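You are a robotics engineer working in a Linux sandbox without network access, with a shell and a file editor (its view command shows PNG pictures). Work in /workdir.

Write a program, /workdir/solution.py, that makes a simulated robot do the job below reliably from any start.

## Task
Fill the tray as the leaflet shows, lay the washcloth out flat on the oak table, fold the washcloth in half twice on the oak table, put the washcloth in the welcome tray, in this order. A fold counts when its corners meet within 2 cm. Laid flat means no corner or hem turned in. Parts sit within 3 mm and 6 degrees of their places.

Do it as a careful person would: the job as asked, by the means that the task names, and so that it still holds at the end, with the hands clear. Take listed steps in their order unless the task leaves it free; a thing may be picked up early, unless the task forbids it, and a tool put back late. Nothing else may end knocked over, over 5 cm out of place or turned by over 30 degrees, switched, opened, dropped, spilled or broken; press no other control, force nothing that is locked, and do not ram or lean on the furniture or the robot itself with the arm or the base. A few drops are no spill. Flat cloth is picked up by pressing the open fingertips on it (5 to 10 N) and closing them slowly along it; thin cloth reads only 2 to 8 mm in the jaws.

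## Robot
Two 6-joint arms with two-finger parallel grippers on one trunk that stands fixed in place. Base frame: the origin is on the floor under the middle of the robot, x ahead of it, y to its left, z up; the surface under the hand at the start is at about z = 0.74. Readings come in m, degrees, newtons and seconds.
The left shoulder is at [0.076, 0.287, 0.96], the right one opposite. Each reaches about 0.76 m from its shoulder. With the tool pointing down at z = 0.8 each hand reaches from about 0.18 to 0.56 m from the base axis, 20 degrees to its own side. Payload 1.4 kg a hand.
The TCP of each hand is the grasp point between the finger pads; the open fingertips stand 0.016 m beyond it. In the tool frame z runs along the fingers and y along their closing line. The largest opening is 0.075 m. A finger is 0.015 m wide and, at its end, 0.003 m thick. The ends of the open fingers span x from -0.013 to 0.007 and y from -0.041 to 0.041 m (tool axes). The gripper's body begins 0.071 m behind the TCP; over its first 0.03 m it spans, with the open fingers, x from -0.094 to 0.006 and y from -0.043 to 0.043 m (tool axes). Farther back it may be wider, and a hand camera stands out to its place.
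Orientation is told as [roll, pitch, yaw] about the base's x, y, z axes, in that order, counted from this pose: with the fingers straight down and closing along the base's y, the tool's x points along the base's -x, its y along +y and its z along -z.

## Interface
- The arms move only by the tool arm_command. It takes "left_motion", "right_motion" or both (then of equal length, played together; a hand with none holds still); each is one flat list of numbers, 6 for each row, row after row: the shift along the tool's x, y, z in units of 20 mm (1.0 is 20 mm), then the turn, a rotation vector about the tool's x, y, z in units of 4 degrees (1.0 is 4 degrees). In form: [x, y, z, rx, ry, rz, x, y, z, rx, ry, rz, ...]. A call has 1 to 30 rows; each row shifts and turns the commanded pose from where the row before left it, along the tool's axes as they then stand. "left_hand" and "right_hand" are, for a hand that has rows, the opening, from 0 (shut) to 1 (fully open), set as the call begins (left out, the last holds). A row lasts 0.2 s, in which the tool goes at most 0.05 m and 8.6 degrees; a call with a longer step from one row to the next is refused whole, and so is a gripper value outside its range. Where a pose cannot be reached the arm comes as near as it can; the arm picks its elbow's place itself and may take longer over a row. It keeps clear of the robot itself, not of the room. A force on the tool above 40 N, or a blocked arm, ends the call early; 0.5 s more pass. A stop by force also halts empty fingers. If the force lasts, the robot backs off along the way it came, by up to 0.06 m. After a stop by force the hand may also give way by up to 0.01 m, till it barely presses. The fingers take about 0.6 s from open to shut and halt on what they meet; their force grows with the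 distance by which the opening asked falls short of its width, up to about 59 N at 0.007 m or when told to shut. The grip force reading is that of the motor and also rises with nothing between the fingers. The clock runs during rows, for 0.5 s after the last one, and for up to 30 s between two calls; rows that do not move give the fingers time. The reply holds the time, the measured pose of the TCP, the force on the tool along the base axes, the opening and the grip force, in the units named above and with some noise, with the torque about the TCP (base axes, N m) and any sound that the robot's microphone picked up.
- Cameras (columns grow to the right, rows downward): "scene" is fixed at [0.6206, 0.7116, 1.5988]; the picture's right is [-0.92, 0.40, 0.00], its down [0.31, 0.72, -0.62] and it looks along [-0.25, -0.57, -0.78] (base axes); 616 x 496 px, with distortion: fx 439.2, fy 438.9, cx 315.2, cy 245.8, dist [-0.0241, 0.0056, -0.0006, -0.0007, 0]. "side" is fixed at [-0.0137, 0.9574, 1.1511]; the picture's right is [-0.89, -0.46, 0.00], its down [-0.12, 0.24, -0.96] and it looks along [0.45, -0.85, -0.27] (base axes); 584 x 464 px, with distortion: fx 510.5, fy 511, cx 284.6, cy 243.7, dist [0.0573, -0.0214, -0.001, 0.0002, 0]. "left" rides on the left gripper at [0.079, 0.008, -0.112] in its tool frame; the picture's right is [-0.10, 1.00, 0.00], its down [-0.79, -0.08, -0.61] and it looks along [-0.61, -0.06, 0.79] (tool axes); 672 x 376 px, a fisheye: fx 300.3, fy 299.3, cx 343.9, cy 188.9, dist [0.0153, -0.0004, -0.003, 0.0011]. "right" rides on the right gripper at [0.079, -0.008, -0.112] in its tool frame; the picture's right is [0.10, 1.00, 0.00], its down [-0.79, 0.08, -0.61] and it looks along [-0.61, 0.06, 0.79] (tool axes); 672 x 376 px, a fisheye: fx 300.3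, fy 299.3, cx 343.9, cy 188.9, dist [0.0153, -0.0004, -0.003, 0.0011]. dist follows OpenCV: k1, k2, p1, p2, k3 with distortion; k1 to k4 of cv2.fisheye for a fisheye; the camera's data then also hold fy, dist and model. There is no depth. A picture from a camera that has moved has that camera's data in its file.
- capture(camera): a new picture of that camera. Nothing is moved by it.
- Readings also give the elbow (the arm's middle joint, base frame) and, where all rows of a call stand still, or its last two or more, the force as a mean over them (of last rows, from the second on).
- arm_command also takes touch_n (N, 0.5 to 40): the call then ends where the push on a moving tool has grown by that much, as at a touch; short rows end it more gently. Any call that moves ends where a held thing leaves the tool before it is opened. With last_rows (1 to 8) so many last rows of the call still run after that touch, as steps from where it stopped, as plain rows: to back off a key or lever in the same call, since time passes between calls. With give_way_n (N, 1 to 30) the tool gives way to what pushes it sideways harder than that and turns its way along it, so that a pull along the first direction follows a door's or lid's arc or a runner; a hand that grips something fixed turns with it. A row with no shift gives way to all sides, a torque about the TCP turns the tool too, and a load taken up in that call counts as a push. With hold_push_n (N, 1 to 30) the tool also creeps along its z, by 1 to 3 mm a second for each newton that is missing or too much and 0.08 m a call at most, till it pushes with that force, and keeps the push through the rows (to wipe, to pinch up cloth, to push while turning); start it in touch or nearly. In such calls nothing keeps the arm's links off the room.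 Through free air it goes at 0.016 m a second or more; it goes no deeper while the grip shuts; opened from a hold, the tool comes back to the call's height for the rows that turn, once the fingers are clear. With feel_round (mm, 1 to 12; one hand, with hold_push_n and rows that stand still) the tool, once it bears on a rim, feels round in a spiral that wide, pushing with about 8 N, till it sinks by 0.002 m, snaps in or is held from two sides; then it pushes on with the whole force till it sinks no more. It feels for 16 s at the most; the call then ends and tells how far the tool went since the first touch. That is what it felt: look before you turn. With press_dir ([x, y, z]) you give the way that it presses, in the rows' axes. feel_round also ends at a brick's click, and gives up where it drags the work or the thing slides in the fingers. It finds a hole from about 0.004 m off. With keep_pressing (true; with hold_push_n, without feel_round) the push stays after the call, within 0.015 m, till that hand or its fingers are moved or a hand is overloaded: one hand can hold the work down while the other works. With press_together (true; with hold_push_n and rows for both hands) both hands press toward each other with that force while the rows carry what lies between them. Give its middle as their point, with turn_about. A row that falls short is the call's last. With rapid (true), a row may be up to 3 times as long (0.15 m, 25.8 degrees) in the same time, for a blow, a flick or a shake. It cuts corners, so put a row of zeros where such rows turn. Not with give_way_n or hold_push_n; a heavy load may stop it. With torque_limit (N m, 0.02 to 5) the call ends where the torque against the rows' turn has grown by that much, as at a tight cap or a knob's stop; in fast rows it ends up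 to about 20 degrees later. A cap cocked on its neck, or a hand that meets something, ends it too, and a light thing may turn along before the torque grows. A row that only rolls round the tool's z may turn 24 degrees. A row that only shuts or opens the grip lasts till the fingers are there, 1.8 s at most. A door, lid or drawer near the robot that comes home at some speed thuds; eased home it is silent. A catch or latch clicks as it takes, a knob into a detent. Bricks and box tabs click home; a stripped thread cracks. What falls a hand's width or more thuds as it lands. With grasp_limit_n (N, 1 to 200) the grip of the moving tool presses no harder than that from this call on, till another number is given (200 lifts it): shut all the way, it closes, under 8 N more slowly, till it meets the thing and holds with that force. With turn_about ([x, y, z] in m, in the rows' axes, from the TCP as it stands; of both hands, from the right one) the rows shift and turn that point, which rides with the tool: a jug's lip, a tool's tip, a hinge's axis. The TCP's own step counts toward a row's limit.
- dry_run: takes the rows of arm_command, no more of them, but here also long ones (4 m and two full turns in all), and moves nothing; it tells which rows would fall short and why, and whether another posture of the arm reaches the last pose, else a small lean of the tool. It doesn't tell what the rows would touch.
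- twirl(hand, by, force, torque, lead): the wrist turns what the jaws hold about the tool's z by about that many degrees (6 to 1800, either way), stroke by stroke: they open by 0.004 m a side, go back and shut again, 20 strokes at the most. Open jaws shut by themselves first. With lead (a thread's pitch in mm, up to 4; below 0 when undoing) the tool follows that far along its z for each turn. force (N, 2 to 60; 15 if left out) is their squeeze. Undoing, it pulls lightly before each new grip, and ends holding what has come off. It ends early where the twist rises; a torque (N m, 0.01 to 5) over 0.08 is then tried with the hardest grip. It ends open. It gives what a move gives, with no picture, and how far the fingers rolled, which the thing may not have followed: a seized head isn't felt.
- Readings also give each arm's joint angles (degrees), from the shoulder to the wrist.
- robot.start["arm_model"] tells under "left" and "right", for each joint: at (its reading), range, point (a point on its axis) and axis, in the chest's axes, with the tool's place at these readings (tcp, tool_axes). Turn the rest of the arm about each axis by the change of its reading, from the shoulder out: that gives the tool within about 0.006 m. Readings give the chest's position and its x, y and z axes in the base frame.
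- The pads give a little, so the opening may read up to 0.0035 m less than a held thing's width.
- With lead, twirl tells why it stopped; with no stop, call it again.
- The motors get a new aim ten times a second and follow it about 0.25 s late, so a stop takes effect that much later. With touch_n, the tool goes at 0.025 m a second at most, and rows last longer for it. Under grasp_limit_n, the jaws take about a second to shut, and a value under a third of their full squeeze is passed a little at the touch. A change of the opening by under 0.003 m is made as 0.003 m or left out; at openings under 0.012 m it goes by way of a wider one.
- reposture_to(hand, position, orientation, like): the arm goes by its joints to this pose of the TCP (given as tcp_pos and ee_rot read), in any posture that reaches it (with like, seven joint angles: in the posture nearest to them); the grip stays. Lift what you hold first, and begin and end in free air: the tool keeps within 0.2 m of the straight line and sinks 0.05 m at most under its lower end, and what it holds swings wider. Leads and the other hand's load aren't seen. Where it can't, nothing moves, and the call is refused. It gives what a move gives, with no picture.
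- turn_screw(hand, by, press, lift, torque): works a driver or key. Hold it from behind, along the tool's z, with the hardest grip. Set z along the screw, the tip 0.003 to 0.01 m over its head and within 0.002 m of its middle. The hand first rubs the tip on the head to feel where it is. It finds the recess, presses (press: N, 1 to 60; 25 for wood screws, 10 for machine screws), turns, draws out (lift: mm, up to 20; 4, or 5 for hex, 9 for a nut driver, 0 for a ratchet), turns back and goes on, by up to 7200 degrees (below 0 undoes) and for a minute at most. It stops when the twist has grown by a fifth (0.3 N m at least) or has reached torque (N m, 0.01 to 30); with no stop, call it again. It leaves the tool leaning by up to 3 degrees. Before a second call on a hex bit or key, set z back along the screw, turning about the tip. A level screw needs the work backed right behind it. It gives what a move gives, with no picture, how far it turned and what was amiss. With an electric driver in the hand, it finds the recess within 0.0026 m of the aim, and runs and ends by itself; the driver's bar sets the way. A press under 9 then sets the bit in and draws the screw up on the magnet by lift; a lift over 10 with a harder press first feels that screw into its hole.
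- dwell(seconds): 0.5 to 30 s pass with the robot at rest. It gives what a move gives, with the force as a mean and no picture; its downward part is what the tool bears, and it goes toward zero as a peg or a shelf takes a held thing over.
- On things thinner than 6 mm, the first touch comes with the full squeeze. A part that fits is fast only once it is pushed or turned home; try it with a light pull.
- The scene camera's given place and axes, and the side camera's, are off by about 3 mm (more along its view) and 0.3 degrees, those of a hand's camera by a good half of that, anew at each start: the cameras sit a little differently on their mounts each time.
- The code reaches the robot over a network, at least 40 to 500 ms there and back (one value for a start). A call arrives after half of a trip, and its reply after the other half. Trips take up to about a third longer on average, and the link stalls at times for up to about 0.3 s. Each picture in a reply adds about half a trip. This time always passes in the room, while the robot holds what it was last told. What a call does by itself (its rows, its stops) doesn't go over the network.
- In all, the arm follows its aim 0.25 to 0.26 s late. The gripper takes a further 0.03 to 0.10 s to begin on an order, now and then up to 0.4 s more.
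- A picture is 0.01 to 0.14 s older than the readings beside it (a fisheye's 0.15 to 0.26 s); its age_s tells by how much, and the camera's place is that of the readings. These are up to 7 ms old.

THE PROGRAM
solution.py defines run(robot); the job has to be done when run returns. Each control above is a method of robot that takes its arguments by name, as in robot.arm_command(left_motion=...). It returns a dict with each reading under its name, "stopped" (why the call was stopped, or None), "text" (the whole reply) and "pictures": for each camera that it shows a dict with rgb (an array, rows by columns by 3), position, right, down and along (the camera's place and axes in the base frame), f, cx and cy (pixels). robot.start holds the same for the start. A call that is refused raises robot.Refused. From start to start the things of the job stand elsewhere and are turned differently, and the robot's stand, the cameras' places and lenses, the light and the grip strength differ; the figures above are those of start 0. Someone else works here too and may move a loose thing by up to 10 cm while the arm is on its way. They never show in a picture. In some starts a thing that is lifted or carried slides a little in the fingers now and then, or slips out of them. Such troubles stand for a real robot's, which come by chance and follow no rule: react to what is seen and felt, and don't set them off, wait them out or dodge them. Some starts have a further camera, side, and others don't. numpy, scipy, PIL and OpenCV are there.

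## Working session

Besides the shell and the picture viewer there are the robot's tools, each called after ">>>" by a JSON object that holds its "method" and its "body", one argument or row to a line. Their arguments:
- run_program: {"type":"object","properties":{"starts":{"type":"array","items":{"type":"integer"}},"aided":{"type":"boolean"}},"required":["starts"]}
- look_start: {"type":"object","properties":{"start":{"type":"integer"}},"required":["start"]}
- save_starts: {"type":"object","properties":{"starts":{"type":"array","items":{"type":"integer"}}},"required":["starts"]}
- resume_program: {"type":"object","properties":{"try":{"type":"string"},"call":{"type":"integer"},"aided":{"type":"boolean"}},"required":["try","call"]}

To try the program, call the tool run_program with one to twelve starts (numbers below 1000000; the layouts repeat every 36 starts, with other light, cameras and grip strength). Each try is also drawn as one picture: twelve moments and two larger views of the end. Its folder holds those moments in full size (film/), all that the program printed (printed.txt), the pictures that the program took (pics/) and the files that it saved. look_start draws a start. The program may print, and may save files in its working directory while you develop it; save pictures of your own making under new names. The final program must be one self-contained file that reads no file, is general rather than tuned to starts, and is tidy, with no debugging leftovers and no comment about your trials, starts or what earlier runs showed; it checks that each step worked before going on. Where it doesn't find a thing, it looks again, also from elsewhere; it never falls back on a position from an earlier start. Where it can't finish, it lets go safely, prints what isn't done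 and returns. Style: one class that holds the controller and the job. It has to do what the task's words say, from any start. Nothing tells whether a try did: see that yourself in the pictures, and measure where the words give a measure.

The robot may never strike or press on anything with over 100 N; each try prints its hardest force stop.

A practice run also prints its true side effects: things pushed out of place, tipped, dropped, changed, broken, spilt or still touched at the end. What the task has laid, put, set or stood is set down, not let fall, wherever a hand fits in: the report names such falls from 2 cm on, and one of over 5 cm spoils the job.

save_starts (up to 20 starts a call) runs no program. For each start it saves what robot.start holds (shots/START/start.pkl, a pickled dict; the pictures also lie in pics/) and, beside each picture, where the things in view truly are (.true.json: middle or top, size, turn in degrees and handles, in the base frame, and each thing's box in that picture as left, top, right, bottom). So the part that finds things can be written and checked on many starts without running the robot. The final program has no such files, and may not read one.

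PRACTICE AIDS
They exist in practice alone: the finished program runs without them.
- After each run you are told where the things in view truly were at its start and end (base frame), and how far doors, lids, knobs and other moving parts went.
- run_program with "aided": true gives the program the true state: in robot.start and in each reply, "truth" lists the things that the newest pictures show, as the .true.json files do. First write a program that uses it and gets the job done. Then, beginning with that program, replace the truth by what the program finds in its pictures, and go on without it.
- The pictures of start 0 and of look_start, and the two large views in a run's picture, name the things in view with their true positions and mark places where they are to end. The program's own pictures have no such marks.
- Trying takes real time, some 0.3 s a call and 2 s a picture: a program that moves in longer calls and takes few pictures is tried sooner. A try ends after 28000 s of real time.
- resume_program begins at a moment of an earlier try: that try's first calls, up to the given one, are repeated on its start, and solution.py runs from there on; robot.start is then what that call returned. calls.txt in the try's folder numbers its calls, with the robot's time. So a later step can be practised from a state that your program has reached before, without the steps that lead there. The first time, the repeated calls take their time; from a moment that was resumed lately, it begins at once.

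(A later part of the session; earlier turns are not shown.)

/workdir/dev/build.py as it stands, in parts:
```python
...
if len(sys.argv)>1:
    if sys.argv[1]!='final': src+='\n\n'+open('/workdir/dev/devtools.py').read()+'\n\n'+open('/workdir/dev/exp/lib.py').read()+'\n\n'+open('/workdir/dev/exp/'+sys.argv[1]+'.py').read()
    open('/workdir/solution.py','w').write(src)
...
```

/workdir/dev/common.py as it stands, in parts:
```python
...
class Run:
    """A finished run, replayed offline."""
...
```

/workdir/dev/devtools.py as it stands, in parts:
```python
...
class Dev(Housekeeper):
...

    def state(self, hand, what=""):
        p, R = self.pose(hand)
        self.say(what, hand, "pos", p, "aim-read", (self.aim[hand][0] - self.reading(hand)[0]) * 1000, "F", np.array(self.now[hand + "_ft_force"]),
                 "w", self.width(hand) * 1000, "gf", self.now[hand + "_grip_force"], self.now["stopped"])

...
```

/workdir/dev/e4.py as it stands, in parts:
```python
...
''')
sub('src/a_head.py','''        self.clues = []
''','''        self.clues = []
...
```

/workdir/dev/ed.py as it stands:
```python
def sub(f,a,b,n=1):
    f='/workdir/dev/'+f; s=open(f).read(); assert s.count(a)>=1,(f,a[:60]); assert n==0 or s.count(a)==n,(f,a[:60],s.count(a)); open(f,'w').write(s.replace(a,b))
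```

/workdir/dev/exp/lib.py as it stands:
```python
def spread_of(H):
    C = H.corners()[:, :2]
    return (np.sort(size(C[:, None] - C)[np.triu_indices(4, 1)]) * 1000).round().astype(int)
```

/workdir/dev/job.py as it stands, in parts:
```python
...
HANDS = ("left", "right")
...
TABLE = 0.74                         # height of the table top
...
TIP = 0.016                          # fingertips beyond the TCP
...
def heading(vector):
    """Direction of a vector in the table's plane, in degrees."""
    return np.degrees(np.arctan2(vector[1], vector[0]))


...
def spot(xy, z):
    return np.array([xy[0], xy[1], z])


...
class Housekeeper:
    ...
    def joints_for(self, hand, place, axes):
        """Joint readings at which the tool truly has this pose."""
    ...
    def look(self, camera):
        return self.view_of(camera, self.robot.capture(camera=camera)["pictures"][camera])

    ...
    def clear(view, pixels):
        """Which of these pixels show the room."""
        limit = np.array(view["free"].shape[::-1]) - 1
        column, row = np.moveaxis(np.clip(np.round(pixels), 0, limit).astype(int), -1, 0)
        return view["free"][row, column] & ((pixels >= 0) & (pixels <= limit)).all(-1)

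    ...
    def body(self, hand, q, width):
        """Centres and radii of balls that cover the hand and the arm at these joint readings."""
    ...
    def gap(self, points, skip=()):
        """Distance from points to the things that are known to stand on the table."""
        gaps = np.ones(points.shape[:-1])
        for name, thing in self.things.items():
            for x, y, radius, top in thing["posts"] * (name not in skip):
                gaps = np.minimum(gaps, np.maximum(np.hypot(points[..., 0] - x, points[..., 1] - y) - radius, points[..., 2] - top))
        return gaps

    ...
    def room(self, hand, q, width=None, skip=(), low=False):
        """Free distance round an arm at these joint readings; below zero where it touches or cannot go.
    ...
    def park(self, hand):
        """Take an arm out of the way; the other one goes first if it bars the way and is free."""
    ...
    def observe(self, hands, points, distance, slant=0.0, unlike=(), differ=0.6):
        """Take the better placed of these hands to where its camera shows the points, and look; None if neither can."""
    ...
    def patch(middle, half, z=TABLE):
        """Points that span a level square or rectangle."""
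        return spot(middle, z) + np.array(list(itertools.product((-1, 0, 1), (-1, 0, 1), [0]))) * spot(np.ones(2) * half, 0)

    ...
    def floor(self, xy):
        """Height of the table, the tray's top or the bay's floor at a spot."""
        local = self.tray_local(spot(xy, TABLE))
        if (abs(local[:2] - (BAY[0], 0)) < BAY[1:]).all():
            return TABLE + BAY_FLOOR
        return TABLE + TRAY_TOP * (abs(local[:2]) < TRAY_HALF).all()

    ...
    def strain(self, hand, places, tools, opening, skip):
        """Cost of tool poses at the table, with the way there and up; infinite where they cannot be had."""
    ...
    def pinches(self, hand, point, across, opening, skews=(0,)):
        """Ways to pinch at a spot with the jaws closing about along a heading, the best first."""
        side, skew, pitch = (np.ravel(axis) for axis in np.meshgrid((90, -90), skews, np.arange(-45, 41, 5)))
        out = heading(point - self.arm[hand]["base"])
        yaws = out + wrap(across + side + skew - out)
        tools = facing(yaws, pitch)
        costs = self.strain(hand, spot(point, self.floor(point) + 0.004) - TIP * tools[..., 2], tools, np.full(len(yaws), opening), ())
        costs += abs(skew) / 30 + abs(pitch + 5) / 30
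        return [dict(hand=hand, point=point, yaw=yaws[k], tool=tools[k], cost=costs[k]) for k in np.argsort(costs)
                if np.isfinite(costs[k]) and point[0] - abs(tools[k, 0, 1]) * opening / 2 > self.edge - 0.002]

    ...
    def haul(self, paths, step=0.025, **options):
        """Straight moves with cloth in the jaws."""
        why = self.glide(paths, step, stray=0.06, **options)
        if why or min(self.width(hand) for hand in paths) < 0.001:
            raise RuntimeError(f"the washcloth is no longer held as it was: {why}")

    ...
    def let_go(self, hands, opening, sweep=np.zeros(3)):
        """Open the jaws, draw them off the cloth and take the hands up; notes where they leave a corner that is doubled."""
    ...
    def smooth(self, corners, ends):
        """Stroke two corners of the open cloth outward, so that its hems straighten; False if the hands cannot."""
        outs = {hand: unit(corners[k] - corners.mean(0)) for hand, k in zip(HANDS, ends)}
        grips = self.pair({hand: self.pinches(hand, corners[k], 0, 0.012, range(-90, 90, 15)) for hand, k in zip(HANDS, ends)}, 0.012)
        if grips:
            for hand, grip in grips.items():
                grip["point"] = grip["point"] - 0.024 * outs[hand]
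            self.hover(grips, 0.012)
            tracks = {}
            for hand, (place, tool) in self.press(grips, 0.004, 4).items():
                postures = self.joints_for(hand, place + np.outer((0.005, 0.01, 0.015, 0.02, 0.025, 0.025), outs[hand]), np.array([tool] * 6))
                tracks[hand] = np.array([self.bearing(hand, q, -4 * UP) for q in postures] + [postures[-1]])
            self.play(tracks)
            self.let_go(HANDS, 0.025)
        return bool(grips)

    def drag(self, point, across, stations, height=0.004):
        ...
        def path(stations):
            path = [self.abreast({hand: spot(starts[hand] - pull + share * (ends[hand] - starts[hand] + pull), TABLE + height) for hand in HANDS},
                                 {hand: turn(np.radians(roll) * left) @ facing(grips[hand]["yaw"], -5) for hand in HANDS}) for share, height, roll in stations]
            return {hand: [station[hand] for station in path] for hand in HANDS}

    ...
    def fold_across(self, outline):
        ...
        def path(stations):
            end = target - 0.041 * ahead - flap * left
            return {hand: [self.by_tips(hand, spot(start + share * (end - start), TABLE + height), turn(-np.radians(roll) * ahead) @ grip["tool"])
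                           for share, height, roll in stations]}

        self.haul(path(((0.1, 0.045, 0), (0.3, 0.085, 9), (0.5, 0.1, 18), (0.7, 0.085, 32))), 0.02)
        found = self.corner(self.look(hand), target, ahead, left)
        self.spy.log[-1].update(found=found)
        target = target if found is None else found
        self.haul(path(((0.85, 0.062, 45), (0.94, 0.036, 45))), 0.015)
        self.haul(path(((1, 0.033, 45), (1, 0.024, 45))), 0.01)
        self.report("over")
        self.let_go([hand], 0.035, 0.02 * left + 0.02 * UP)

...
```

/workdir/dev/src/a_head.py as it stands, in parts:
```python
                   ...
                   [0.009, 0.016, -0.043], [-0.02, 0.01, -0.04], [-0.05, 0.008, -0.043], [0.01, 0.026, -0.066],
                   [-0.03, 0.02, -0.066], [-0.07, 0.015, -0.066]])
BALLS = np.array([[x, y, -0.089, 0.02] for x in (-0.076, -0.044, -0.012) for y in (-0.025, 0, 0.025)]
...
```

```bash
cd /workdir/dev; for n in 030 031 032 033 034 035 036 037 038 039 040 041 042; do echo -n "$n: $(grep -l 'fold2' ../runs/${n}_*/notes.txt 2>/dev/null | wc -l)/$(ls -d ../runs/${n}_* 2>/dev/null | wc -l)  "; done; echo; cat exp/cloth.py; diff <(sed -n '/def near_grips/,$p' src_ctx11a/h_cloth.py) <(sed -n '/def near_grips/,$p' src/h_cloth.py) | head -40; ls -la --time-style=full-iso src_ctx11a/h_cloth.py src_ctx12a/h_cloth.py src/h_cloth.py; ls -ld --time-style=full-iso ../runs/03[4-9]_* ../runs/04[0-2]_* | awk '{print $7,$9}' | cut -c1-8,19- | awk -F_ '!s[substr($1,length($1)-2)]++'
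```

```text
030: 1/1  031: 1/1  032: 1/1  033: 1/1  034: 12/12  035: 0/1  036: 1/1  037: 1/1  038: 1/1  039: 11/12  040: 1/1  041: 0/3  042: 8/12  
def experiment(H):
    H.tag = "cal"
    H.patience = 6
    views = H.get_bearings()
    H.find_site(views)
    del views
    H.say("edge", H.edge, H.edge - H.tray[0], H.site)
    H.fold_twice()
    print("folded", spread_of(H)[-1], "t", round(H.now["t"]), end=" ")
    H.tag = "stow"
    H.stow()
    print("stowed", spread_of(H)[-1], end=" ")
-rw-r--r-- 1 agent agent 35349 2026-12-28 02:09:43.767123412 +0000 src/h_cloth.py
-rw-r--r-- 1 agent agent 35349 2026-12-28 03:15:14.513389763 +0000 src_ctx11a/h_cloth.py
-rw-r--r-- 1 agent agent 35349 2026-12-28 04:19:11.334237244 +0000 src_ctx12a/h_cloth.py
00:56:54 ../runs/034_start0
01:15:18 ../runs/035_start17
01:21:34 ../runs/036_start17
01:24:50 ../runs/037_start17
01:28:00 ../runs/038_start17
01:42:03 ../runs/039_start0
02:05:05 ../runs/040_start17
02:13:27 ../runs/041_start21
02:38:11 ../runs/042_start10
```

```bash
cd /workdir/dev; python3 fs2.py 039,040; python3 fs1.py 039,040; cat exp/lib.py | grep -n "def spread_of" -A14
```

```text
   NR-FR | tip-FR(flat) | held FR-tip  NR-tip w | found-FL | over tip-FL roll pitch | final FR-tip NR-tip | FL moved | FR-FL NR-FL NL-FL
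  0  -3   5 | -50  26 -1 |  38 -23 -1  40 -16 12 6.8 |  10   4 | -43 -30 16 -42  13 |  50  23  42  34 |   1  -0 |   5  -8 ,  -3   4 ,   0   1
  1   4   8 | -42  26  1 |  35 -11 -1  33 -16 18 7.4 |  18   4 | -31 -31 18 -40  24 |  41  22  42  39 |   0   0 |   9  -9 ,  11   8 ,   6   3
 12   3   7 | -39  20  2 |  37 -24 -12  43 -13  5 2.9 |   9   2 | -40 -30 22 -44   3 |  67 -204  42  13 |   0   0 |  28 -234 ,   3 -17 ,   4   2
 16   3   9 | -38  18  1 |  30 -23 -9  40 -11 11 4.3 |   2   8 | -47 -29 21 -42  19 |  47   3  42  19 |   0   0 |   0 -26 ,  -4 -10 ,  -3   2
 17   7  13 | -42  22 -0 |  46 -18 -10  42 -13  6 3.0 |   4   5 | -47 -31 20 -42  14 |  83 -186  44  19 |   0   0 |  37 -217 ,  -3 -12 ,   0   2
 19 -11  18 | -51  25 -6 |  38 -25  3  34  -0 21 5.3 |  15   5 | -34 -25 23 -43  10 |  52  21  38  25 |   0   0 |  18  -5 ,   4  -0 ,   9   6
 23  -5   7 | -51  26  3 |  40 -25 -10  39 -13 17 7.3 |  16   4 | -36 -31 22 -41  24 |  48  23  38  32 |  -4   8 |  16 -16 ,   6  -7 ,  -1   1
 24 -15   7 | -58  27 -3 |  47 -23  6  33 -13 21 7.1 |  10  -3 | -42 -36 21 -42  14 |  56  20  40  35 |   0   0 |  14 -16 ,  -2  -1 ,   0  -9
 28   5   7 | -35  23  2 |  15 -23  2  35 -10  7 5.0 |  14   5 | -34 -31 23 -39  28 |  31  19  38  34 |   0   0 |  -3 -12 ,   4   2 ,   2   3
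 33   2   5 | -36  24  4 |  24 -21 -8  36  -1  5 5.5 |   8   6 | -40 -28 23 -43  14 |  44  15  46  27 |   0   0 |   4 -13 ,   6  -1 ,  -1   2
 34  12  10 | -23  32  3 |  15 -11 -7  30  -6 23 5.1 |  22  11 | -23 -26 27 -32  39 |  19  22  32  34 |   0   0 |  -4  -4 ,   9   9 ,   5   5
       pinch tip-corner | held corner-tip w | found-true | over tip-bottom z roll | over corner-tip | final corner-tip | bottom moved | miss
1:def spread_of(H):
2-    C = H.corners()[:, :2]
3-    return (np.sort(size(C[:, None] - C)[np.triu_indices(4, 1)]) * 1000).round().astype(int)Traceback (most recent call last):
  File "/workdir/dev/fs2.py", line 18, in <module>
    fo=[x['found'] for x in L if e['n']<x['n']<reps[k+1]['n'] and 'found' in x][0]
       ~~~~~~~~~~~~~~~~~~~~~~~~~~~~~~~~~~~~~~~~~~~~~~~~~~~~~~~~~~~~~~~~~~~~~~~~^^^
IndexError: list index out of range
Traceback (most recent call last):
  File "/workdir/dev/fs1.py", line 19, in <module>
    for h,n,fa,fo in (('left',0,3,founds[0]),('right',1,2,founds[1])):
                                  ~~~~~~^^^
IndexError: list index out of range
```

```bash
cd /workdir/dev; sed -n 1,330p src/g_parts.py
```

```text
    # ------------------------------------------------------------------ keeping track of the parts

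    def note(self, name, place, axes):
        """Remember where a part rests."""
        balls = PARTS[name]["balls"]
        posts = [(x, y, r, z + r) for (x, y, z), r in zip(place + balls[:, :3] @ axes.T, balls[:, 3])]
        self.things[name] = dict(place=place, axes=axes, posts=posts)

    def middle(self, name):
        thing = self.things[name]
        return thing["place"] + thing["axes"] @ PARTS[name]["balls"][:, :3].mean(0)

    def surroundings(self):
        """Patches of the table round the tray."""
        return [self.patch(self.tray_points([x, y, 0]), half, TABLE + 0.02) for x, y, half in (
            (0.02, 0.27, (0.13, 0.15)), (0.2, 0.27, (0.11, 0.15)), (0.22, 0.05, (0.09, 0.15)),
            (0.17, -0.13, (0.14, 0.09)), (-0.06, -0.16, (0.14, 0.06)))]

    def survey(self):
        """Get the bearings, look round the tray and note all parts that can be made out."""
        views = self.get_bearings()
        self.find_site(views)
        views += [self.observe(HANDS, patch, 0.3, 15) for patch in self.surroundings()]
        views = [view for view in views if view is not None]
        for name in PARTS:
            found = self.find(views, name)
            if found and found[2] > SURE:
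                self.note(name, *found[:2])

    def search(self, name):
        """Find a part anew, standing or fallen: first about where it was, then all round the tray."""
        clues = [self.middle(name)] if name in self.things else self.clues
        self.clues, views = [], []
        self.things.pop(name, None)
        if "seat" in PARTS[name] and any(size((clue - self.seat(name)[0])[:2]) < 0.1 for clue in clues) and self.inspect_seat(name):
            return
        patches = [self.patch(clue, 0.11, TABLE + 0.02) for clue in clues * 2]
        for patch in patches + 2 * (self.surroundings() + [self.patch(self.tray, 0.14), self.patch((0.22, self.tray[1]), (0.06, 0.2))]):
            views.append(self.observe(HANDS, patch, 0.28, 15, views))
            views = [view for view in views if view is not None]
            found = self.find(views, name, True, clues)
            if found and found[2] > SURE / 2:
                for _ in range(1 + (name == "vase")):
                    closer = self.observe(HANDS, self.patch(found[0], 0.06, found[0][2] + 0.02), 0.22, 45, views[-1:], 1.0)
                    views += [closer] * (closer is not None)
                found = self.find(views, name, True, clues)
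                if found and found[2] > SURE:
                    return self.note(name, *found[:2])
        if "seat" not in PARTS[name] or not self.inspect_seat(name):
            raise RuntimeError(f"the {name} is not to be seen")

    def track(self, view, name, reach=12):
        """Correct a part's pose from a new picture; False if it is not about where it was."""
        thing = self.things[name]
        place, axes, match = self.fit_part([view], name, thing["place"], thing["axes"], self.resting(name, thing["axes"]),
                                           (reach, reach / 2, 4, 2.5, 2))
        if name == "flower" and abs(axes[2, 2]) < 0.9:
            place, axes = self.head_end([view], place, axes)
        if match > FAIR:
            self.note(name, spot(place, thing["place"][2]), turn(twist(axes @ thing["axes"].T) * UP) @ thing["axes"])
        return match > FAIR

    def track_tray(self, view, pivot, search=0.0):
        """Correct the tray's pose from a hand's picture, most exactly about a point of it; False if it does not match."""
        fit = self.fit_to_tray(view, search)
        if fit is None:
            return False
        change = view["axes"] @ fit["axes"].T
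        found = view["place"] + change @ (self.tray_points(pivot) - fit["place"])
        yaw = self.tray[2] + twist(change)[2]
        self.tray = np.r_[(found - turn([0, 0, yaw]) @ pivot)[:2], yaw]
        for name in self.seated:
            self.note(name, *self.seat(name))
        return True

    def refind_tray(self):
        """Look at the whole tray, which may have been moved."""
        views = []
        for _ in range(4):
            view = self.observe(HANDS, self.patch(self.tray, 0.17), 0.36, 15, views)
            if view is not None:
                views.append(view)
                if self.track_tray(view, np.zeros(3), 2):
                    return
                known, rough = self.tray, self.spot_tray(view)
                self.tray = known if rough is None else rough
                if self.track_tray(view, np.zeros(3), 4):
                    return
                self.tray = known
        raise RuntimeError("the tray cannot be made out")

    def seat(self, name):
        """The pose that a part is to have in the tray."""
        return self.tray_points(PARTS[name]["seat"]), turn([0, 0, self.tray[2] + np.pi / 2])

    # ------------------------------------------------------------------ planning grasps

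    def grasps(self, name, final):
        """Tool places and axes with which a part can be taken as it rests, its widths, the openings, and costs.

        A flower is held by its head for the vase and by its stem to be laid elsewhere. Skewed jaws turn a part as they shut.
        A way from which the camera has failed to see the part costs more.
        """
        part, place, axes = PARTS[name], self.things[name]["place"], self.things[name]["axes"]
        along, pitches = axes[:, 2], np.arange(-55, 46, 5)
        point, clear, options = place + (part["grip"] if along[2] > -0.9 else 0.011) * along, 0.003, []
        if part["square"]:
            points = place + part["mesh"].reshape(-1, 3) @ axes.T
            point, clear = spot(points.mean(0), points[:, 2].max() - 0.007), 0.012
            skews = [0] if final or name == "block" else (-22, -11, 0, 11, 22)
            for across, flip, skew in itertools.product(axes.T[abs(axes[2]) < 0.5], (90, -90), skews):
                opening = min(JAW, round(np.ptp(points @ toward(heading(across) + skew)) + 0.02, 3))
                options += [(point, facing(heading(across) + flip + skew, pitch), round(np.ptp(points @ across), 3), opening,
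                             abs(skew) / 15) for pitch in pitches]
        else:
            width = 0.041 if name == "flower" else 0.03
            yaws = range(0, 360, 10) if abs(along[2]) > 0.9 else heading(along) + np.array([0] if final else [0, 180])
            cost = name == "flower" and not final
            options = [(point, facing(yaw, pitch), width, width + 0.02, cost) for yaw in yaws for pitch in pitches]
            if abs(along[2]) < 0.9 and name != "flower" and not final:
                options += [(place + at * along, facing(yaw + skew, pitch), width, 0.05 + abs(skew) / 2000, 0.5 + abs(skew) / 10)
                            for at in (0.011, 0.024, 0.037) for yaw in yaws for skew in range(-30, 31, 15) for pitch in pitches]
        if name == "flower" and along[2] < 0.9 and not final:
            clear = 0.001
            for at, flip, pitch, roll in itertools.product((0.014, 0.024, 0.045), range(0, 360, 180 if along[2] > -0.9 else 90),
                                                           pitches[:-5], range(-45, 46, 15)):
                tool = turn(np.radians(roll) * along) @ facing(heading(along) + flip, pitch)
                rim = 0.022 * unit(along * (tool[:, 2] @ along) - tool[:, 2])
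                x, _, z = (((0.063 - at) * along + np.array([0 * rim, rim])) @ tool).T
                if (x > 0.012).all() or (x < 0.8 * z - 0.02).all() or (z > 0.022).all():
                    options += [(place + at * along, turn(np.radians(skew) * UP) @ tool, 0.005, 0.024 - abs(roll) / 15000,
                                 abs(roll) / 35 + abs(skew) / 30) for skew in range(-30, 31, 15)]
            for skew, pitch, roll in itertools.product(range(-30, 31, 15) if along[2] > -0.9 else [], range(-65, -34, 5), (-30, -15, 0, 15, 30)):
                tool = turn(np.radians(skew) * UP) @ turn(np.radians(roll) * along) @ facing(heading(along), pitch)
                back = turn(np.radians(skew) * UP) @ turn(np.radians(roll) * along) @ facing(heading(along) + 180, pitch)
                options += [(point + 0.004 * UP, axes, 0.041, 0.068, 3 + abs(skew) / 15 + abs(roll) / 30) for axes in (tool, back)]
                for side in (-1, 1):
                    tool = turn(np.radians(skew) * UP) @ facing(heading(along) + 90 * side, 0, -15 * side) @ turn([0, np.radians(pitch), 0])
                    options += [(point - 0.022 * tool[:, 2] + 0.002 * UP, tool, 0.005, 0.04, 3 + abs(skew) / 15)] * (roll == 0)
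        points, tools, widths, openings, costs = (np.array(column) for column in zip(*options))
        tips = (tools[:, 2, :1] * FINGER[:4, 0] + tools[:, 2, 2:] * FINGER[:4, 2]).min(1) - abs(tools[:, 2, 1]) * (openings / 2 + 0.003)
        back = np.clip((self.floor(self.middle(name)) + clear - points[:, 2] - tips) / -tools[:, 2, 2], 0, None)
        costs = costs + np.where(back < 0.012 + 0.003 * part["square"], 60 * back, np.inf)
        for middle, tool in self.blind:
            costs += 3 * ramp(size(tools[..., 0] - tool[:, 0]), 0.9, 0.4) * (size(middle - self.middle(name)) < 0.012)
        costs += abs(np.degrees(np.arcsin(tools[:, 2, 0])) + 25) / 60 * (abs(along[2]) > 0.9 or not final)
        return points - back[:, None] * tools[..., 2], tools, widths, openings, costs

    @staticmethod
    def retreat(tools):
        """The direction in which a tool comes to a grasp and leaves it."""
        return unit(0.35 * UP - tools[..., 2])

    def strain(self, hand, places, tools, opening, skip):
        """Cost of tool poses at the table, with the way there and up; infinite where they cannot be had."""
        shifts = np.stack([0 * places, 0.025 * self.retreat(tools), 0.05 * self.retreat(tools), 0 * places + 0.04 * UP])
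        q = self.joints_for(hand, places + shifts, np.broadcast_to(tools, (4,) + tools.shape))
        slack = self.slack(hand, q).min(0)
        cost = np.where(slack > 2.5, 1.5 * ramp(slack, 14, 2) ** 2 + (q[0, :, 4] - np.pi / 2) ** 2 + 0.1 * abs(q[0, :, 5]), np.inf)
        for width in np.unique(opening[np.isfinite(cost)]):
            some = np.isfinite(cost) & (opening == width)
            room = self.room(hand, q[:3, some], width, [*skip, "arm"], low=True).min(0)
            cost[some] += np.where(room > 0.001, 2 * ramp(room, 0.015, 0) ** 2, np.inf)
        return cost + 2 * ramp(tools[:, 2, 0], -0.7, -0.92)

    def plan(self, name, targets, hands=HANDS, final=False):
        """The easiest grasp that takes a part to one of these (place, axes, cost); None if none does."""
        place, axes = self.things[name]["place"], self.things[name]["axes"]
        places, tools, widths, openings, costs = self.grasps(name, final)
        ends, turns, extras = (np.array(column) for column in zip(*targets))
        changes, best, planting = turns @ axes.T, dict(cost=np.inf), name == "flower" and final
        for hand in hands:
            taking = costs + self.strain(hand, places, tools, openings, [name])
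            good = np.argsort(taking)[:min(250, np.isfinite(taking).sum())]
            if len(good):
                g, t = (index.ravel() for index in np.meshgrid(good, np.arange(len(targets))))
                there = ends[t] + (changes[t] @ (places[g] - place)[..., None])[..., 0]
                then = changes[t] @ tools[g]
                total = taking[g] + extras[t] + self.strain(hand, there, then, widths[g] + 2 * RELEASE * (1 + planting), [name] + ["vase"] * planting)
                if final:
                    total += ramp(abs(wrap(heading(then[:, :, 1].T) - 110)), 20, 120) * 4 + 4 * ramp(then[:, 2, 0], -0.25, 0.1)
                    total[then[:, 2, 0] < -0.85] = np.inf
                k = total.argmin()
                if total[k] < best["cost"]:
                    best = dict(cost=total[k], final=final, name=name, hand=hand, width=widths[g[k]], opening=openings[g[k]],
                                offset=(places[g[k]] - place) @ axes, tool=axes.T @ tools[g[k]], place=ends[t[k]], axes=turns[t[k]], then=then[k])
        return best if "hand" in best else None

    @staticmethod
    def turned(name, axes):
        """All axes of a part that count as the same as these."""
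        if name == "soap":
            return [axes * signs for signs in ((1, 1, 1), (-1, -1, 1), (1, -1, -1), (-1, 1, -1))]
        return [axes @ turn(np.radians(yaw) * UP) for yaw in range(0, 360, 10)]

    def plan_to_seat(self, name):
        place, axes = self.seat(name)
        flip = 0.024 * UP
        return self.plan(name, [(place + flip * (option[2, 2] < 0), option, 0) for option in self.turned(name, axes)], final=True)

    def plan_to_bay(self, name):
        """A plan that lays a part in the tray's bay, as near as can be to the way in which it is best taken for its seat."""
        part, now = PARTS[name], self.things[name]["axes"]
        local = part["mesh"].reshape(-1, 3)
        attitudes, targets = [now] + [np.eye(3)] * int(name != "flower" and now[2, 2] < 0.9), []
        if now[2, 2] < -0.9 and not part["square"]:
            attitudes = [turn(np.radians(105 if name == "flower" else 90) * toward(way)) @ now for way in range(0, 360, 30)]
        for x, y in itertools.product((-0.09, -0.045), (-0.045, 0.045, -0.155)):
            middle = self.tray_points([x, y, BAY_FLOOR * (y > -0.1)])
            if self.gap(middle, [name]) < 0.045:
                continue
            out = heading(middle - self.arm["right"]["base"])
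            for axes, yaw in itertools.product(attitudes, range(0, 360, 15)):
                axes = turn(np.radians(yaw) * UP) @ axes
                standing = axes[2, 2] > 0.9
                lengthwise = axes[:, 0 if part["square"] else 2]
                cost = abs(wrap(heading(lengthwise) - out - 90, 180)) / 15 * (lengthwise[2] < 0.9)
                cost += 3 * (not standing and name != "flower") + 5 * size(middle[:2] - self.arm["right"]["base"][:2]) + 3 * (y < -0.1)
                points = local @ axes.T
                targets.append((middle - spot((points.max(0) + points.min(0)) / 2, points[:, 2].min()), axes, cost))
        return self.plan(name, targets) if targets else None

    # ------------------------------------------------------------------ taking and setting down

    def clear_pose(self, hand, place, axes, way=UP, below=0.0):
        """The first pose along a way from this one in which the hand and its load are above the clutter."""
        for far in np.arange(0.05, 0.3, 0.01):
            there = place + far * way
            if there[2] - max(below, 0.03) > TABLE + CLUTTER + 0.005:
                tool = self.eased(hand, there, axes, JAW)
                if self.room(hand, self.joints_for(hand, there, tool), JAW, ["arm"]) > 0.01:
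                    return there, tool
        raise RuntimeError(f"no room over the table for the {hand} hand")

    def take(self, plan):
        """Grasp and lift a part as planned; False, with the hand clear again, if it is not where it was thought to be.

        A part that was found again in the same spot after the hand's camera missed it is taken on trust.
        """
        name, hand = plan["name"], plan["hand"]
        hidden = any(size(middle - self.middle(name)) < 0.012 for middle, _ in self.blind)

        def grasp():
            thing = self.things[name]
            return thing["place"] + thing["axes"] @ plan["offset"], thing["axes"] @ plan["tool"]

        planned, tool = grasp()
        way = self.retreat(tool)
        self.park(OTHER[hand])
        self.travel(hand, self.joints_for(hand, *self.clear_pose(hand, planned, tool, way)), plan["opening"])
        for stations, step in (([0.045], 0.02), ([0.01, 0], 0.015)):
            seen = self.track(self.look(hand), name)
            if not (seen or hidden) or size(grasp()[0] - planned) > 0.015:
                self.blind += [(self.middle(name), tool)] * (not seen)
                self.rise(hand)
                return False
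            place, tool = grasp()
            self.steer(hand, [(place + far * way, tool) for far in stations], step)
        self.settle(hand, place, tool, 0.0015, 2)
        self.hold_still([hand], 2, 0.0, grasp_limit_n=12 if name == "flower" else 45)
        place, tool = self.pose(hand)
        self.squeeze(name, place, tool)
        thing = self.things[name]
        leeway = self.resting(name, thing["axes"], 0.0015) * [1, 1, 3, 1, 1, 0.3]
        found, axes, match = self.fit_part([self.look(hand)], name, thing["place"], thing["axes"], leeway, (8, 6, 4, 2.5, 2))
        if match < FAIR:
            found, axes = thing["place"], thing["axes"]
        self.load = dict(name=name, hand=hand, width=self.width(hand), place=(found - place) @ tool, axes=tool.T @ axes,
                         origin=dict(name=name, hand=hand, place=spot(found, thing["place"][2]), axes=axes, then=tool))
        self.busy.add(hand)
        if not max(plan["width"] - 0.008, 0.001) < self.width(hand) < plan["width"] + 0.007:
            self.release(plan["opening"])
            return False
        place, tool = self.goal(hand)
        self.steer(hand, [(place + 0.035 * UP, tool)], 0.012)
        self.steer(hand, [self.clear_pose(hand, place, tool, below=self.hang())], 0.02)
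        del self.things[name]
        return True

    def squeeze(self, name, place, tool):
        """Note a part where shut jaws leave it: square to them and midway between them."""
        found, axes, across = self.things[name]["place"], self.things[name]["axes"], tool[:, 1]
        level = [axis for axis in (axes.T if PARTS[name]["square"] else axes.T[2:]) if abs(axis[2]) < 0.5]
        if level:
            along = min(level + [np.cross(UP, level[0])], key=lambda axis: abs(unit(axis) @ across))
            spin = turn(-np.arctan(along @ across / (np.cross(UP, along) @ across)) * UP)
            found, axes = place + spin @ (found - place), spin @ axes
        centre = found + axes[:, 2] * (PARTS[name]["grip"] if name == "flower" else PARTS[name]["balls"][:, 2].mean())
        self.note(name, found - spot(across, 0) * ((centre - place) @ across) / size(across[:2]) ** 2, axes)

    def load_pose(self, place, tool):
        """Pose of the held part for a pose of the tool."""
        return place + tool @ self.load["place"], tool @ self.load["axes"]

    def hang(self):
        """How far the held part reaches from the TCP."""
        return size(self.load["place"]) + 0.01

    def fit_load(self, views):
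        """Pose of the held part in the room and its match, from its hand's picture and any others."""
        name, (place, tool) = self.load["name"], views[0]["tool"]
        found, axes = self.load_pose(place, tool)

        def fit(drop, shift, swing, slide, reaches):
            leeway = np.kron(np.eye(2), tool) * [shift, 0.0007, shift, swing / 2, swing, swing / 2]
            leeway[:3, 3:] = np.cross(leeway[3:, 3:].T, found + axes @ PARTS[name]["balls"][:, :3].mean(0) - place).T
            return self.fit_part(views, name, found - drop * UP, axes, np.c_[leeway, [0, 0, slide, 0, 0, 0]], reaches)

        if len(views) > 1:
            return fit(0, 0.004, 0.05, 0.005, (8, 6, 4, 2.5, 2))
        firm = fit(0, 0.001, 0.015, 0.001, (6, 4, 2.5, 2))
        slid = max((fit(drop, 0.001, 0.05, 0.005, (16, 10, 6, 4, 2.5, 2)) for drop in (0, 0.008, 0.016, -0.008)), key=lambda trial: trial[2])
        return slid if slid[2] > firm[2] + 0.1 else firm

    def check_load(self, *views):
        """Correct the part's pose in the jaws, in which it may have slid; False if the pictures do not show it well enough."""
        load, (place, tool) = self.load, views[0]["tool"]
        if self.width(load["hand"]) < load["width"] / 2:
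            raise RuntimeError(f"the {load['name']} has slipped from the jaws")
        found, axes, match = self.fit_load(views)
        if match > FAIR / len(views):
            load["place"], load["axes"] = (found - place) @ tool, tool.T @ axes
        return match > FAIR / len(views)

    def tool_for(self, place, axes, tool):
        """The tool pose near these tool axes that gives the held part this pose; a round part keeps its spin."""
        held = tool @ self.load["axes"]
        if PARTS[self.load["name"]]["square"]:
            tool = axes @ self.load["axes"].T
```

```bash
cd /workdir/dev; sed -n 331,641p src/g_parts.py
```

```text
        else:
            tool = turn(np.cross(held[:, 2], axes[:, 2])) @ tool
        return place - tool @ self.load["place"], tool

    def carry(self, hand, place, tool):
        """Bring the held part over a pose of the tool, and see that it is still in the jaws."""
        self.travel(hand, self.joints_for(hand, *self.clear_pose(hand, place, tool, below=self.hang())), step=0.03, below=self.hang())
        view = self.look(hand)
        self.check_load(view)
        return view

    def release(self, opening=0.0):
        """Open the jaws, at first barely so that they flick nothing, and take the hand away from what it held."""
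        hand, name, width = self.load["hand"], self.load["name"], self.width(self.load["hand"])
        place, tool = self.pose(hand)
        self.note(name, *self.load_pose(place, tool))
        self.load = None
        self.busy.discard(hand)
        self.steer(hand, [(place + 0.3 * (self.goal(hand)[0] - place), tool)])
        for gap in (width + RELEASE, max(opening, width + 2 * RELEASE + 0.001)):
            self.hold_still([hand], 2, gap)
        self.steer(hand, [(self.goal(hand)[0] + 0.045 * self.retreat(tool), tool)], 0.012)
        view = self.look(hand)
        self.rise(hand)
        return view

    def rise(self, hand):
        """Take an empty hand above the clutter."""
        if self.room(hand, self.joints(hand), skip=["arm"]) < 0.005:
            place, tool = self.goal(hand)
            self.steer(hand, [self.clear_pose(hand, place - 0.03 * UP, tool)])

    def withdraw(self, hands=HANDS):
        """Take empty hands above the clutter, by way of a step aside if they are in each other's way."""
        for hand in hands:
            for _ in range(3):
                try:
                    self.rise(hand)
                    break
                except RuntimeError:
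                    place, tool = self.goal(hand)
                    place = place + [0.015 * np.sign(0.4 - place[0]), -0.03 * self.arm[hand]["side"], 0.015]
                    self.move(hand, place, self.eased(hand, place, tool))

    def set_down(self, plan):
        """Stand or lay the held part on a level face."""
        hand, name = plan["hand"], plan["name"]
        self.carry(hand, *self.tool_for(plan["place"], plan["axes"], plan["then"]))
        place, tool = self.tool_for(plan["place"], plan["axes"], plan["then"])
        self.steer(hand, [(place + 0.03 * UP, tool), (place + 0.015 * UP, tool), (place + 0.006 * UP, tool)], 0.025)
        self.sink(hand, self.pose(hand)[0][2] - place[2] + 0.002)
        view = self.release()
        self.note(name, spot(self.things[name]["place"], plan["place"][2]), plan["axes"])
        self.track(view, name)

    def mouth(self, view, name):
        """Where a picture shows the opening of a part's seat; None if it does not."""
        point = self.tray_points(spot(PARTS[name]["seat"], PARTS[name]["rim"]))
        if name == "flower":
            _, shift, depth = self.mark(view, "vase", *self.seat("vase"), 2.5 / size(point - view["place"]))
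            return self.on_level(view, self.project(view, point) + shift, point[2]) if depth > MARKED else None
        fit = self.fit_to_tray(view, 1)
        return None if fit is None else self.on_level(view, self.project(fit, point), point[2])

    def line_up(self, helped):
        """Measure the held part against the opening under it, if helped also from the side; returns that opening."""
        hand, name = self.load["hand"], self.load["name"]
        view = self.look(hand)
        self.track_tray(view, spot(PARTS[name]["seat"], TRAY_TOP))
        mouth = self.mouth(view, name)
        if mouth is None or not self.check_load(view):
            raise RuntimeError(f"the {name} and its place are not to be made out")
        side = helped and self.observe([OTHER[hand]], self.patch(mouth, 0.04, mouth[2] + 0.005), 0.2, 52, [view], 1.2)
        seen = self.mouth(side, name) if side else None
        if seen is not None:
            self.check_load(self.look(hand), dict(side, place=side["place"] + mouth - seen))
        return mouth

    def approach(self, hand, place, tool):
        """Come down to a pose with each joint turning the same way as ever, so that its friction and its play repeat."""
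        q = self.joints_for(hand, place - 0.0035 * UP, tool)
        if self.play({hand: self.within_range(hand, q - np.outer((1, 1, 0.6, 0.25, 0), RUN_UP))}):
            raise RuntimeError(f"the {hand} arm was stopped over the tray")

    def home_in(self, hand, place, tool, point):
        """Approach a pose again and again, until a point of the tool is read to be there."""
        aim = place
        for gain in (0.9, 0.6, 0.5, 0.5, 0.5, 0):
            self.approach(hand, aim, tool)
            there, axes = self.pose(hand)
            miss = place + tool @ point - there - axes @ point
            self.say("   miss", miss * 1000)
            if size(miss[:2]) < 0.0008 and abs(miss[2]) < 0.0025:
                return
            aim = aim + gain * miss

    def sink(self, hand, depth):
        place, tool = self.goal(hand)
        self.steer(hand, [(place - depth * UP, tool)], 0.005)

    def press_in(self, hand, level):
        """Let the tool creep down until its load bears; if that is above a level, feel round for the opening.

        A tool that points far forward cannot feel, as its wrist gives. Ending on a touch brings the command back to the tool.
        """
        down = (-UP @ self.aim[hand][1]).tolist()
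        stopped = self.hold_still([hand], 12, hold_push_n=4, press_dir=down)
        self.say("   crept", (self.pose(hand)[0][2] - level) * 1000, stopped, self.true_offset(self.load["name"]))
        if self.pose(hand)[0][2] > level and down[2] > 0.85:
            stopped = self.hold_still([hand], 2, hold_push_n=8, feel_round=6, press_dir=down)
            self.say("   felt", (self.pose(hand)[0][2] - level) * 1000, stopped is not None, self.true_offset(self.load["name"]))
        if not stopped:
            self.move(hand, self.goal(hand)[0] - 0.025 * UP, step=0.001, touch_n=0.5)

    def insert(self, plan):
        """Lower the held part into its seat and let go; a part that stays on the rim is lifted and tried nearer and farther."""
        hand, name = plan["hand"], plan["name"]
        seat = np.array(PARTS[name]["seat"])
        rim, flip = spot(seat, PARTS[name]["rim"]), (plan["place"][2] - TABLE - seat[2]) * UP
        spin = turn([0, 0, -self.tray[2]]) @ plan["axes"]

        def tool_at(point):
            return self.tool_for(point + flip, turn([0, 0, self.tray[2]]) @ spin, plan["then"])

        for _ in range(3):
            known = self.tray
            if not self.track_tray(self.carry(hand, *tool_at(self.tray_points(seat))), rim, 2):
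                self.refind_tray()
            if size(self.tray[:2] - known[:2]) < 0.012:
                break
        mouth = self.tray_points(rim)
        for attempt, farther in enumerate(np.array([0, 0.0015, 0.005, -0.003, 0.008, -0.006]) * (0.4 if name == "flower" else 1)):
            self.steer(hand, [tool_at(mouth + 0.03 * UP)], 0.02)
            self.approach(hand, *tool_at(mouth + 0.015 * UP))
            mouth = self.line_up(attempt > 0 or name == "flower")
            place, tool = tool_at(mouth + 0.004 * UP)
            place -= (farther + GLOSS * (name == "vase")) * unit(spot(tool[:, 0], 0))
            self.home_in(hand, place, tool, self.load["place"])
            depth = min(rim[2] - seat[2], 0.01 if name == "flower" else 0.016, (place + TIP * tool[:, 2] - mouth)[2] - 0.008)
            if name == "vase" or attempt and "flask" in name:
                self.press_in(hand, place[2] - 0.004 - depth / 2)
            else:
                self.sink(hand, self.pose(hand)[0][2] - place[2] + 0.017)
            found, axes, match = self.fit_load([self.look(hand)])
            miss = found - flip - mouth
            self.say("insert", name, attempt, "at", miss * 1000, np.degrees(np.arccos(abs(axes[2, 2]))), match)
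            if miss[2] < -0.42 * depth and size(miss[:2]) < 0.007 + abs(farther) and abs(axes[2, 2]) > 0.98:
                break
            self.sink(hand, -0.025)
            self.check_load(self.look(hand))
        else:
            raise RuntimeError(f"the {name} does not go into its place")
        bottom = tool_at(self.tray_points(seat))[0][2]
        for _ in range(1 + (name == "flower")):
            if self.pose(hand)[0][2] > bottom + 0.0015:
                self.sink(hand, self.pose(hand)[0][2] - bottom + 0.001)
        self.say("left", self.pose(hand)[0][2] - bottom)
        return self.release(plan["opening"] - 0.004 if name == "flower" else 0)

    def inspect_seat(self, name, view=None):
        """Look for a part in or on its seat, upright or cocked, from two sides unless a given picture shows it home."""
        place, axes = self.seat(name)
        if view is not None:
            self.note(name, *self.fit_part([view], name, place, axes, self.resting(name, axes, 0.001, 0.003), (14, 8, 4, 2.5, 2))[:2])
            if name != "flower" and self.sits(name) and self.shows([view], name, **self.things[name]):
                return True
            self.note(name, place, axes)
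        views = []
        for slant, distance in ((55, 0.2), (25, 0.2), (45, 0.24), (35, 0.27), (30, 0.3)):
            view = len(views) < 2 and self.observe(HANDS, self.patch(place, 0.05, TABLE + 0.05), distance, slant, views, 1.0)
            view = view and self.fit_to_tray(view, 2)
            views += [view] * bool(view)
        mouth = spot(place, TABLE + PARTS[name]["rim"])
        starts = [(place, axes), (mouth, axes)] + [
            (place if name == "flower" else mouth - 0.004 * UP, turn(lean * toward(way)) @ axes)
            for lean in ((0.1,) if name == "flower" else (0.25, 0.5)) for way in range(0, 360, 45)]
        trials = [self.fit_part(views, name, *start, self.resting(name, axes, 0.002, 0.004), (14, 8, 4, 2.5, 2)) for start in starts]
        found = max(trials, key=lambda trial: trial[2] + 0.05 * (trial is trials[0]))
        self.say("inspect", name, found[2], (found[0] - place) * 1000, np.degrees(np.arccos(found[1][2, 2])))
        self.things.pop(name, None)
        if self.shows(views, name, *found[:2]):
            self.note(name, *found[:2])
        return name in self.things

    def shows(self, views, name, place, axes, **_):
        """Whether pictures bear out a pose of a part."""
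        depths = [self.mark(view, name, place, axes, 3)[2] for view in views if PARTS[name]["mark"]]
        if name == "vase" and max(depths, default=0) < MARKED:
            return False
        if name == "flower" and len(views) > 1 and min(depths) > 0.6 * MARKED:
            return True
        return self.fit_part(views, name, place, axes, self.resting(name, axes) / 10, (2,))[2] > FAIR

    def sits(self, name, tries=0):
        """Whether a part was last seen upright in its seat; the more tries it has taken, the more lean will do."""
        place, axes = self.seat(name)
        thing = self.things[name]
        off = self.middle(name) - place - axes @ PARTS[name]["balls"][:, :3].mean(0)
        return size(off[:2]) < 0.004 and abs(off[2]) < 0.005 and abs(thing["axes"][2, 2]) > np.cos(np.radians(min(3.6 + 0.3 * tries, 5.5)))

    def recover(self):
        """After a mishap: put back whatever is still held, and take the hands clear of the table."""
        if self.load:
            hand, origin = self.load["hand"], self.load["origin"]
            self.clues = [self.pose(hand)[0], origin["place"]]
            if self.width(hand) > max(self.load["width"] / 2, 0.001):
                try:
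                    self.sink(hand, -np.clip(TABLE + CLUTTER + self.hang() - self.goal(hand)[0][2], 0, None))
                    self.set_down(origin)
                except RuntimeError:
                    if self.load:
                        place, axes = self.load_pose(*self.goal(hand))
                        height = (place + PARTS[self.load["name"]]["mesh"] @ axes.T)[..., 2].min() - self.floor(place)
                        self.move(hand, self.goal(hand)[0] - max(height - 0.002, 0.001) * UP, step=0.008)
                        self.release()
        self.load = None
        self.busy.clear()
        self.withdraw()

    def choose(self, name, earlier=()):
        """The next plan for a part: to its seat if that is easy once the earlier parts are seated, else to the bay."""
        things = dict(self.things)
        for other in earlier:
            self.note(other, *self.seat(other))
        direct = self.plan_to_seat(name)
        self.things = things
        if direct is not None and direct["cost"] < (5 if self.floor(self.middle(name)) > TABLE else 2.5):
            return direct
        return self.plan_to_bay(name) or direct

    def rake(self, name):
        """Push a part that is hard to grasp into easier reach with shut fingertips; False if no hand can."""
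        thing, balls, count = self.things[name], PARTS[name]["balls"], 15000
        centres = thing["place"] + balls[:, :3] @ thing["axes"].T
        middle, best = np.average(centres, 0, balls[:, 3] ** 3), dict(cost=np.inf)
        for hand in HANDS:
            out = heading(middle - self.arm[hand]["base"])
            ways, heights = toward(self.dice.uniform(0, 360, count)), self.dice.uniform(0.007, 0.022, (count, 1))
            tools = facing(out + self.dice.uniform(-20, 20, count), self.dice.uniform(-70, 20, count))
            tools = tools @ turn(self.dice.uniform(-2, 2, (count, 1)) * UP)
            start = spot(middle, self.floor(middle)) + heights * UP - (balls[:, 3].max() + 0.017) * ways - TIP * tools[..., 2]
            path = start + np.array([0.04 * self.retreat(tools)] + [far * ways for far in (0, 0.018, 0.036, 0.053, 0.07)])
            swept = centres + np.array([0.015, 0.03, 0.05])[:, None, None, None] * ways[:, None]
            free = (np.minimum(self.gap(swept, [name]), self.ground(swept + 0.012 * UP) + 0.01) - balls[:, 3]).min(-1)
            cost = abs(size((middle + 0.05 * ways - self.arm[hand]["base"])[:, :2]) - 0.35) + 0.03 * ramp(free, 0.02, -0.01).sum(0) + heights[:, 0]
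            q = self.joints_for(hand, path, np.broadcast_to(tools, (6,) + tools.shape))
            some = np.flatnonzero(self.slack(hand, q).min(0) > 2)
            room = np.concatenate([self.room(hand, q[:2, some], 0, ["arm"], True), self.room(hand, q[2:, some], 0, [name, "arm"], True)]).min(0)
            for k in some[room > 0.003]:
                if cost[k] < best["cost"]:
                    best = dict(cost=cost[k], hand=hand, path=[(place, tools[k]) for place in path[:, k]])
        if "hand" not in best:
            return False
        hand, path = best["hand"], best["path"]
        self.say("rake", name, hand, best["cost"], path[1][0], path[-1][0] - path[1][0])
        self.park(OTHER[hand])
        self.travel(hand, self.joints_for(hand, *self.clear_pose(hand, *path[1], self.retreat(path[1][1]))), 0)
        self.steer(hand, path, 0.01)
        self.rise(hand)
        self.see_block()
        return True

    def fill(self, name, earlier=()):
        """Get a part into its seat; while earlier parts are to come first, only to where they will not be in its way."""
        sure = name in self.things
        for attempt in range(self.patience):
            with self.attempt(self.recover):
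                if not sure:
                    if attempt and not self.folded:
                        self.uncover(name)
                    self.search(name)
                if self.sits(name, attempt):
                    self.seated.append(name)
                    return self.note(name, *self.seat(name))
                plan, sure = self.choose(name, earlier), False
                awkward = plan is None or plan["cost"] > max(9 - attempt, 6)
                if earlier and (awkward or plan["final"]):
                    return
                if awkward and (self.unblock(name) or self.rake(name)) or plan is None:
                    continue
                self.say("plan", name, plan["final"], plan["hand"], plan["cost"], "pitch", np.degrees(np.arcsin(plan["then"][2, 0])), "yaw", heading(-plan["then"][:, 0]))
                if not self.take(plan):
                    continue
                if plan["final"]:
                    sure = self.inspect_seat(name, self.insert(plan))
                    self.clues = [self.seat(name)[0]] * (not sure)
                else:
                    self.set_down(plan)
                    sure = True
        if not earlier:
            raise RuntimeError(f"the {name} is not in its place")

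    def check_tray(self):
        """See that the parts sit in the tray, and seat again those that do not; the flower tells for the vase too."""
        self.refind_tray()
        view = self.observe(HANDS, self.patch(self.tray_points([0.1, 0, 0]), (0.04, 0.09), TABLE + 0.05), 0.25, 35)
        view = view and self.fit_to_tray(view, 2)
        for name in ORDER:
            if name != "vase":
                self.seated.remove(name)
                self.inspect_seat(name, view)
                self.fill(name)

    def fill_tray(self):
        """Seat all parts in the leaflet's order, having first fetched those that would be hard to take later."""
        self.survey()
        for k in range(len(ORDER) - 1, 0, -1):
            self.fill(ORDER[k], ORDER[:k])
        for name in ORDER:
            self.fill(name)
        self.check_tray()
```

```bash
cd /workdir/dev; cp -r src src_ctx13a; python3 - <<'E'
from ed import sub
sub('src/h_cloth.py','''        costs = self.strain(hand, spot(point, self.floor(point) + 0.004) - TIP * tools[..., 2], tools, np.full(len(yaws), opening), ())
        costs += abs(skew) / 30''','''        places = spot(point, self.floor(point) + 0.004) - TIP * tools[..., 2]
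        costs = np.max([self.strain(hand, places, tools, np.full(len(yaws), width), ()) for width in (opening, opening / 2, 0)], 0)
        costs += abs(skew) / 30''')
sub('src/h_cloth.py','''            self.let_go(HANDS, 0.025)
''','''            self.let_go(HANDS, 0.025)
            self.doubled = []
''')
sub('src/h_cloth.py','''        self.haul(path(((0.85, 0.062, 45), (0.94, 0.036, 45))), 0.015)
''','''        self.haul(path(((0.85, 0.062, 45), (0.94, 0.036, 45))), 0.015)
        self.peek(spot(target - 0.075 * ahead - 0.12 * left, TABLE))
''')
sub('devtools.py','''    def state(self, hand, what=""):''','''    def peek(self, point):
        self.look("left")
        self.spy.log[-1].update(peek="left")
        self.busy.add("left")
        try:
            if self.observe(["right"], self.patch(point, (0.09, 0.07)), 0.27, 0):
                self.spy.log[-1].update(peek="right")
            self.park("right")
        finally:
            self.busy.clear()

    def state(self, hand, what=""):''')
E
python3 build.py all; cat > t86.py <<'E'
import sys
from common import *
import job as jb
R=Run('042_start30'); H=R.H
e=[e for e in R.log if e['n']==349][0]
print([k for k in e])
H.__dict__.update([x for x in R.log if x['n']<=349 and 'mind' in x][-1]['mind'])
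H.flaw=[x for x in R.log if x['n']<=349 and 'flaw' in x][-1]['flaw']
e=[x for x in R.log if x['n']<=351 and 'pose' in x][-2]
p,T=e['pose']['right']; print(e['n'],p, jb.heading(-T[:,0]))
for w in (0.06,0.03,0):
    print(w,H.room('right',H.joints_for('right',p,T),w,['arm'],True))
for o in H.pinches('right',np.array([0.510,-0.098,0.744]),127+90,0.06,range(-60,61,15))[:8]: print(o['yaw'],np.degrees(np.arcsin(o['tool'][2,0])),o['cost'])
E
python3 t86.py
```

```text
['n', 'kind', 'args', 'truth', 'reply', 'mind', 'tag', 'aim', 'pose']
350 [ 0.51  -0.092  0.765] -50.2480733439183
0.06 -0.0020190251678999377
0.03 0.015024008307206977
0 0.015024008307206977
-52.99999999999998 -5.0 0.39900800229312455
111.99999999999997 -5.000000000000002 0.6536932898389871
111.99999999999997 -0.0 0.8104838090732598
111.99999999999997 -10.000000000000002 0.8502457282903473
111.99999999999997 5.000000000000002 0.982164727205
-67.99999999999997 -14.999999999999998 1.0677990565263618
97.0 -5.0 1.1268291098585272
111.99999999999997 10.000000000000002 1.168153095334012
```

```bash
cd /workdir/dev; cat >> t86.py <<'E'
print(H.things.keys())
for n in (350,351,352):
    e=[x for x in R.log if x['n']==n][0]
    p,T=e['pose']['right']; th=H.things['yellow flask']
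    print(n,'pitch',np.degrees(np.arcsin(T[2,0])),'top in tool',((th['place']+0.078*jb.UP-p)@T*1000).round(), 'shoulder',((th['place']+0.06*jb.UP-p)@T*1000).round(), e['reply']['right_gripper_width'], e['reply']['right_ft_force'], th['place'])
    for w in (0.06,0.01):
        pts,rad=H.body('right',H.joints_for('right',p,T),w)
        g=H.gap(pts)-rad; print('   ',w,g.min(),g.argmin())
E
python3 t86.py | tail -10; python3 rp.py 042_start30 right 348 349; ls ../runs/042_start30/pics | sed -n 1,3p; cat rp.py
```

```text
dict_keys(['yellow flask', 'pink flask', 'blue flask', 'vase', 'flower', 'soap', 'block'])
350 pitch -5.00092429171075 top in tool [-91.  -0. -51.] shoulder [-89.  -0. -33.] 0.0598 [1.8, 1.9, 8.8] [ 0.564 -0.158  0.746]
    0.06 0.015024008307206977 30
    0.01 0.015024008307206977 30
351 pitch -4.5000291596973225 top in tool [-93.  -0. -60.] shoulder [-91.  -0. -42.] 0.0097 [-2.0, 0.6, 7.6] [ 0.564 -0.158  0.746]
    0.06 0.006339710558784035 30
    0.01 0.006339710558784035 30
352 pitch -3.903037717264489 top in tool [-91.   0. -52.] shoulder [-90.   0. -35.] 0.0097 [-1.8, 0.6, -2.8] [ 0.564 -0.158  0.746]
    0.06 0.014384188717284214 30
    0.01 0.014384188717284214 30
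000_left.json
000_left.png
000_right.json
# python3 rp.py RUN camera first last [cols] -> raw pictures
import sys
from common import *
R=Run(sys.argv[1]); ims=[]
for e in R.looks:
    if e['kind']=='capture' and e['camera'] in sys.argv[2].split(',') and int(sys.argv[3])<=e['n']<=int(sys.argv[4]):
        im=pic(R.name,e['file'])['rgb']
        ims.append(label(im[:300,110:560] if e['camera'] in ('left','right') else im,f"{e['n']} {e['camera']}"))
save('a.png',grid(ims,int(sys.argv[5]) if len(sys.argv)>5 else 3))
```

```bash
cd /workdir/dev; python3 - <<'E'
from ed import sub
sub('src/a_head.py','[-0.03, 0.02, -0.066], [-0.07, 0.015, -0.066]])','[-0.04, 0.02, -0.066], [-0.088, 0.005, -0.06]])')
E
python3 build.py all; python3 t86.py | sed -n 2,9p
```

```text
350 [ 0.51  -0.092  0.765] -50.2480733439183
0.06 -0.0020190251678999377
0.03 0.010280245395013885
0 0.0073344238345501855
111.99999999999997 -5.000000000000002 0.6536932898389871
111.99999999999997 -0.0 0.8104838090732598
111.99999999999997 -10.000000000000002 0.8502457282903473
111.99999999999997 5.000000000000002 0.982164727205
```

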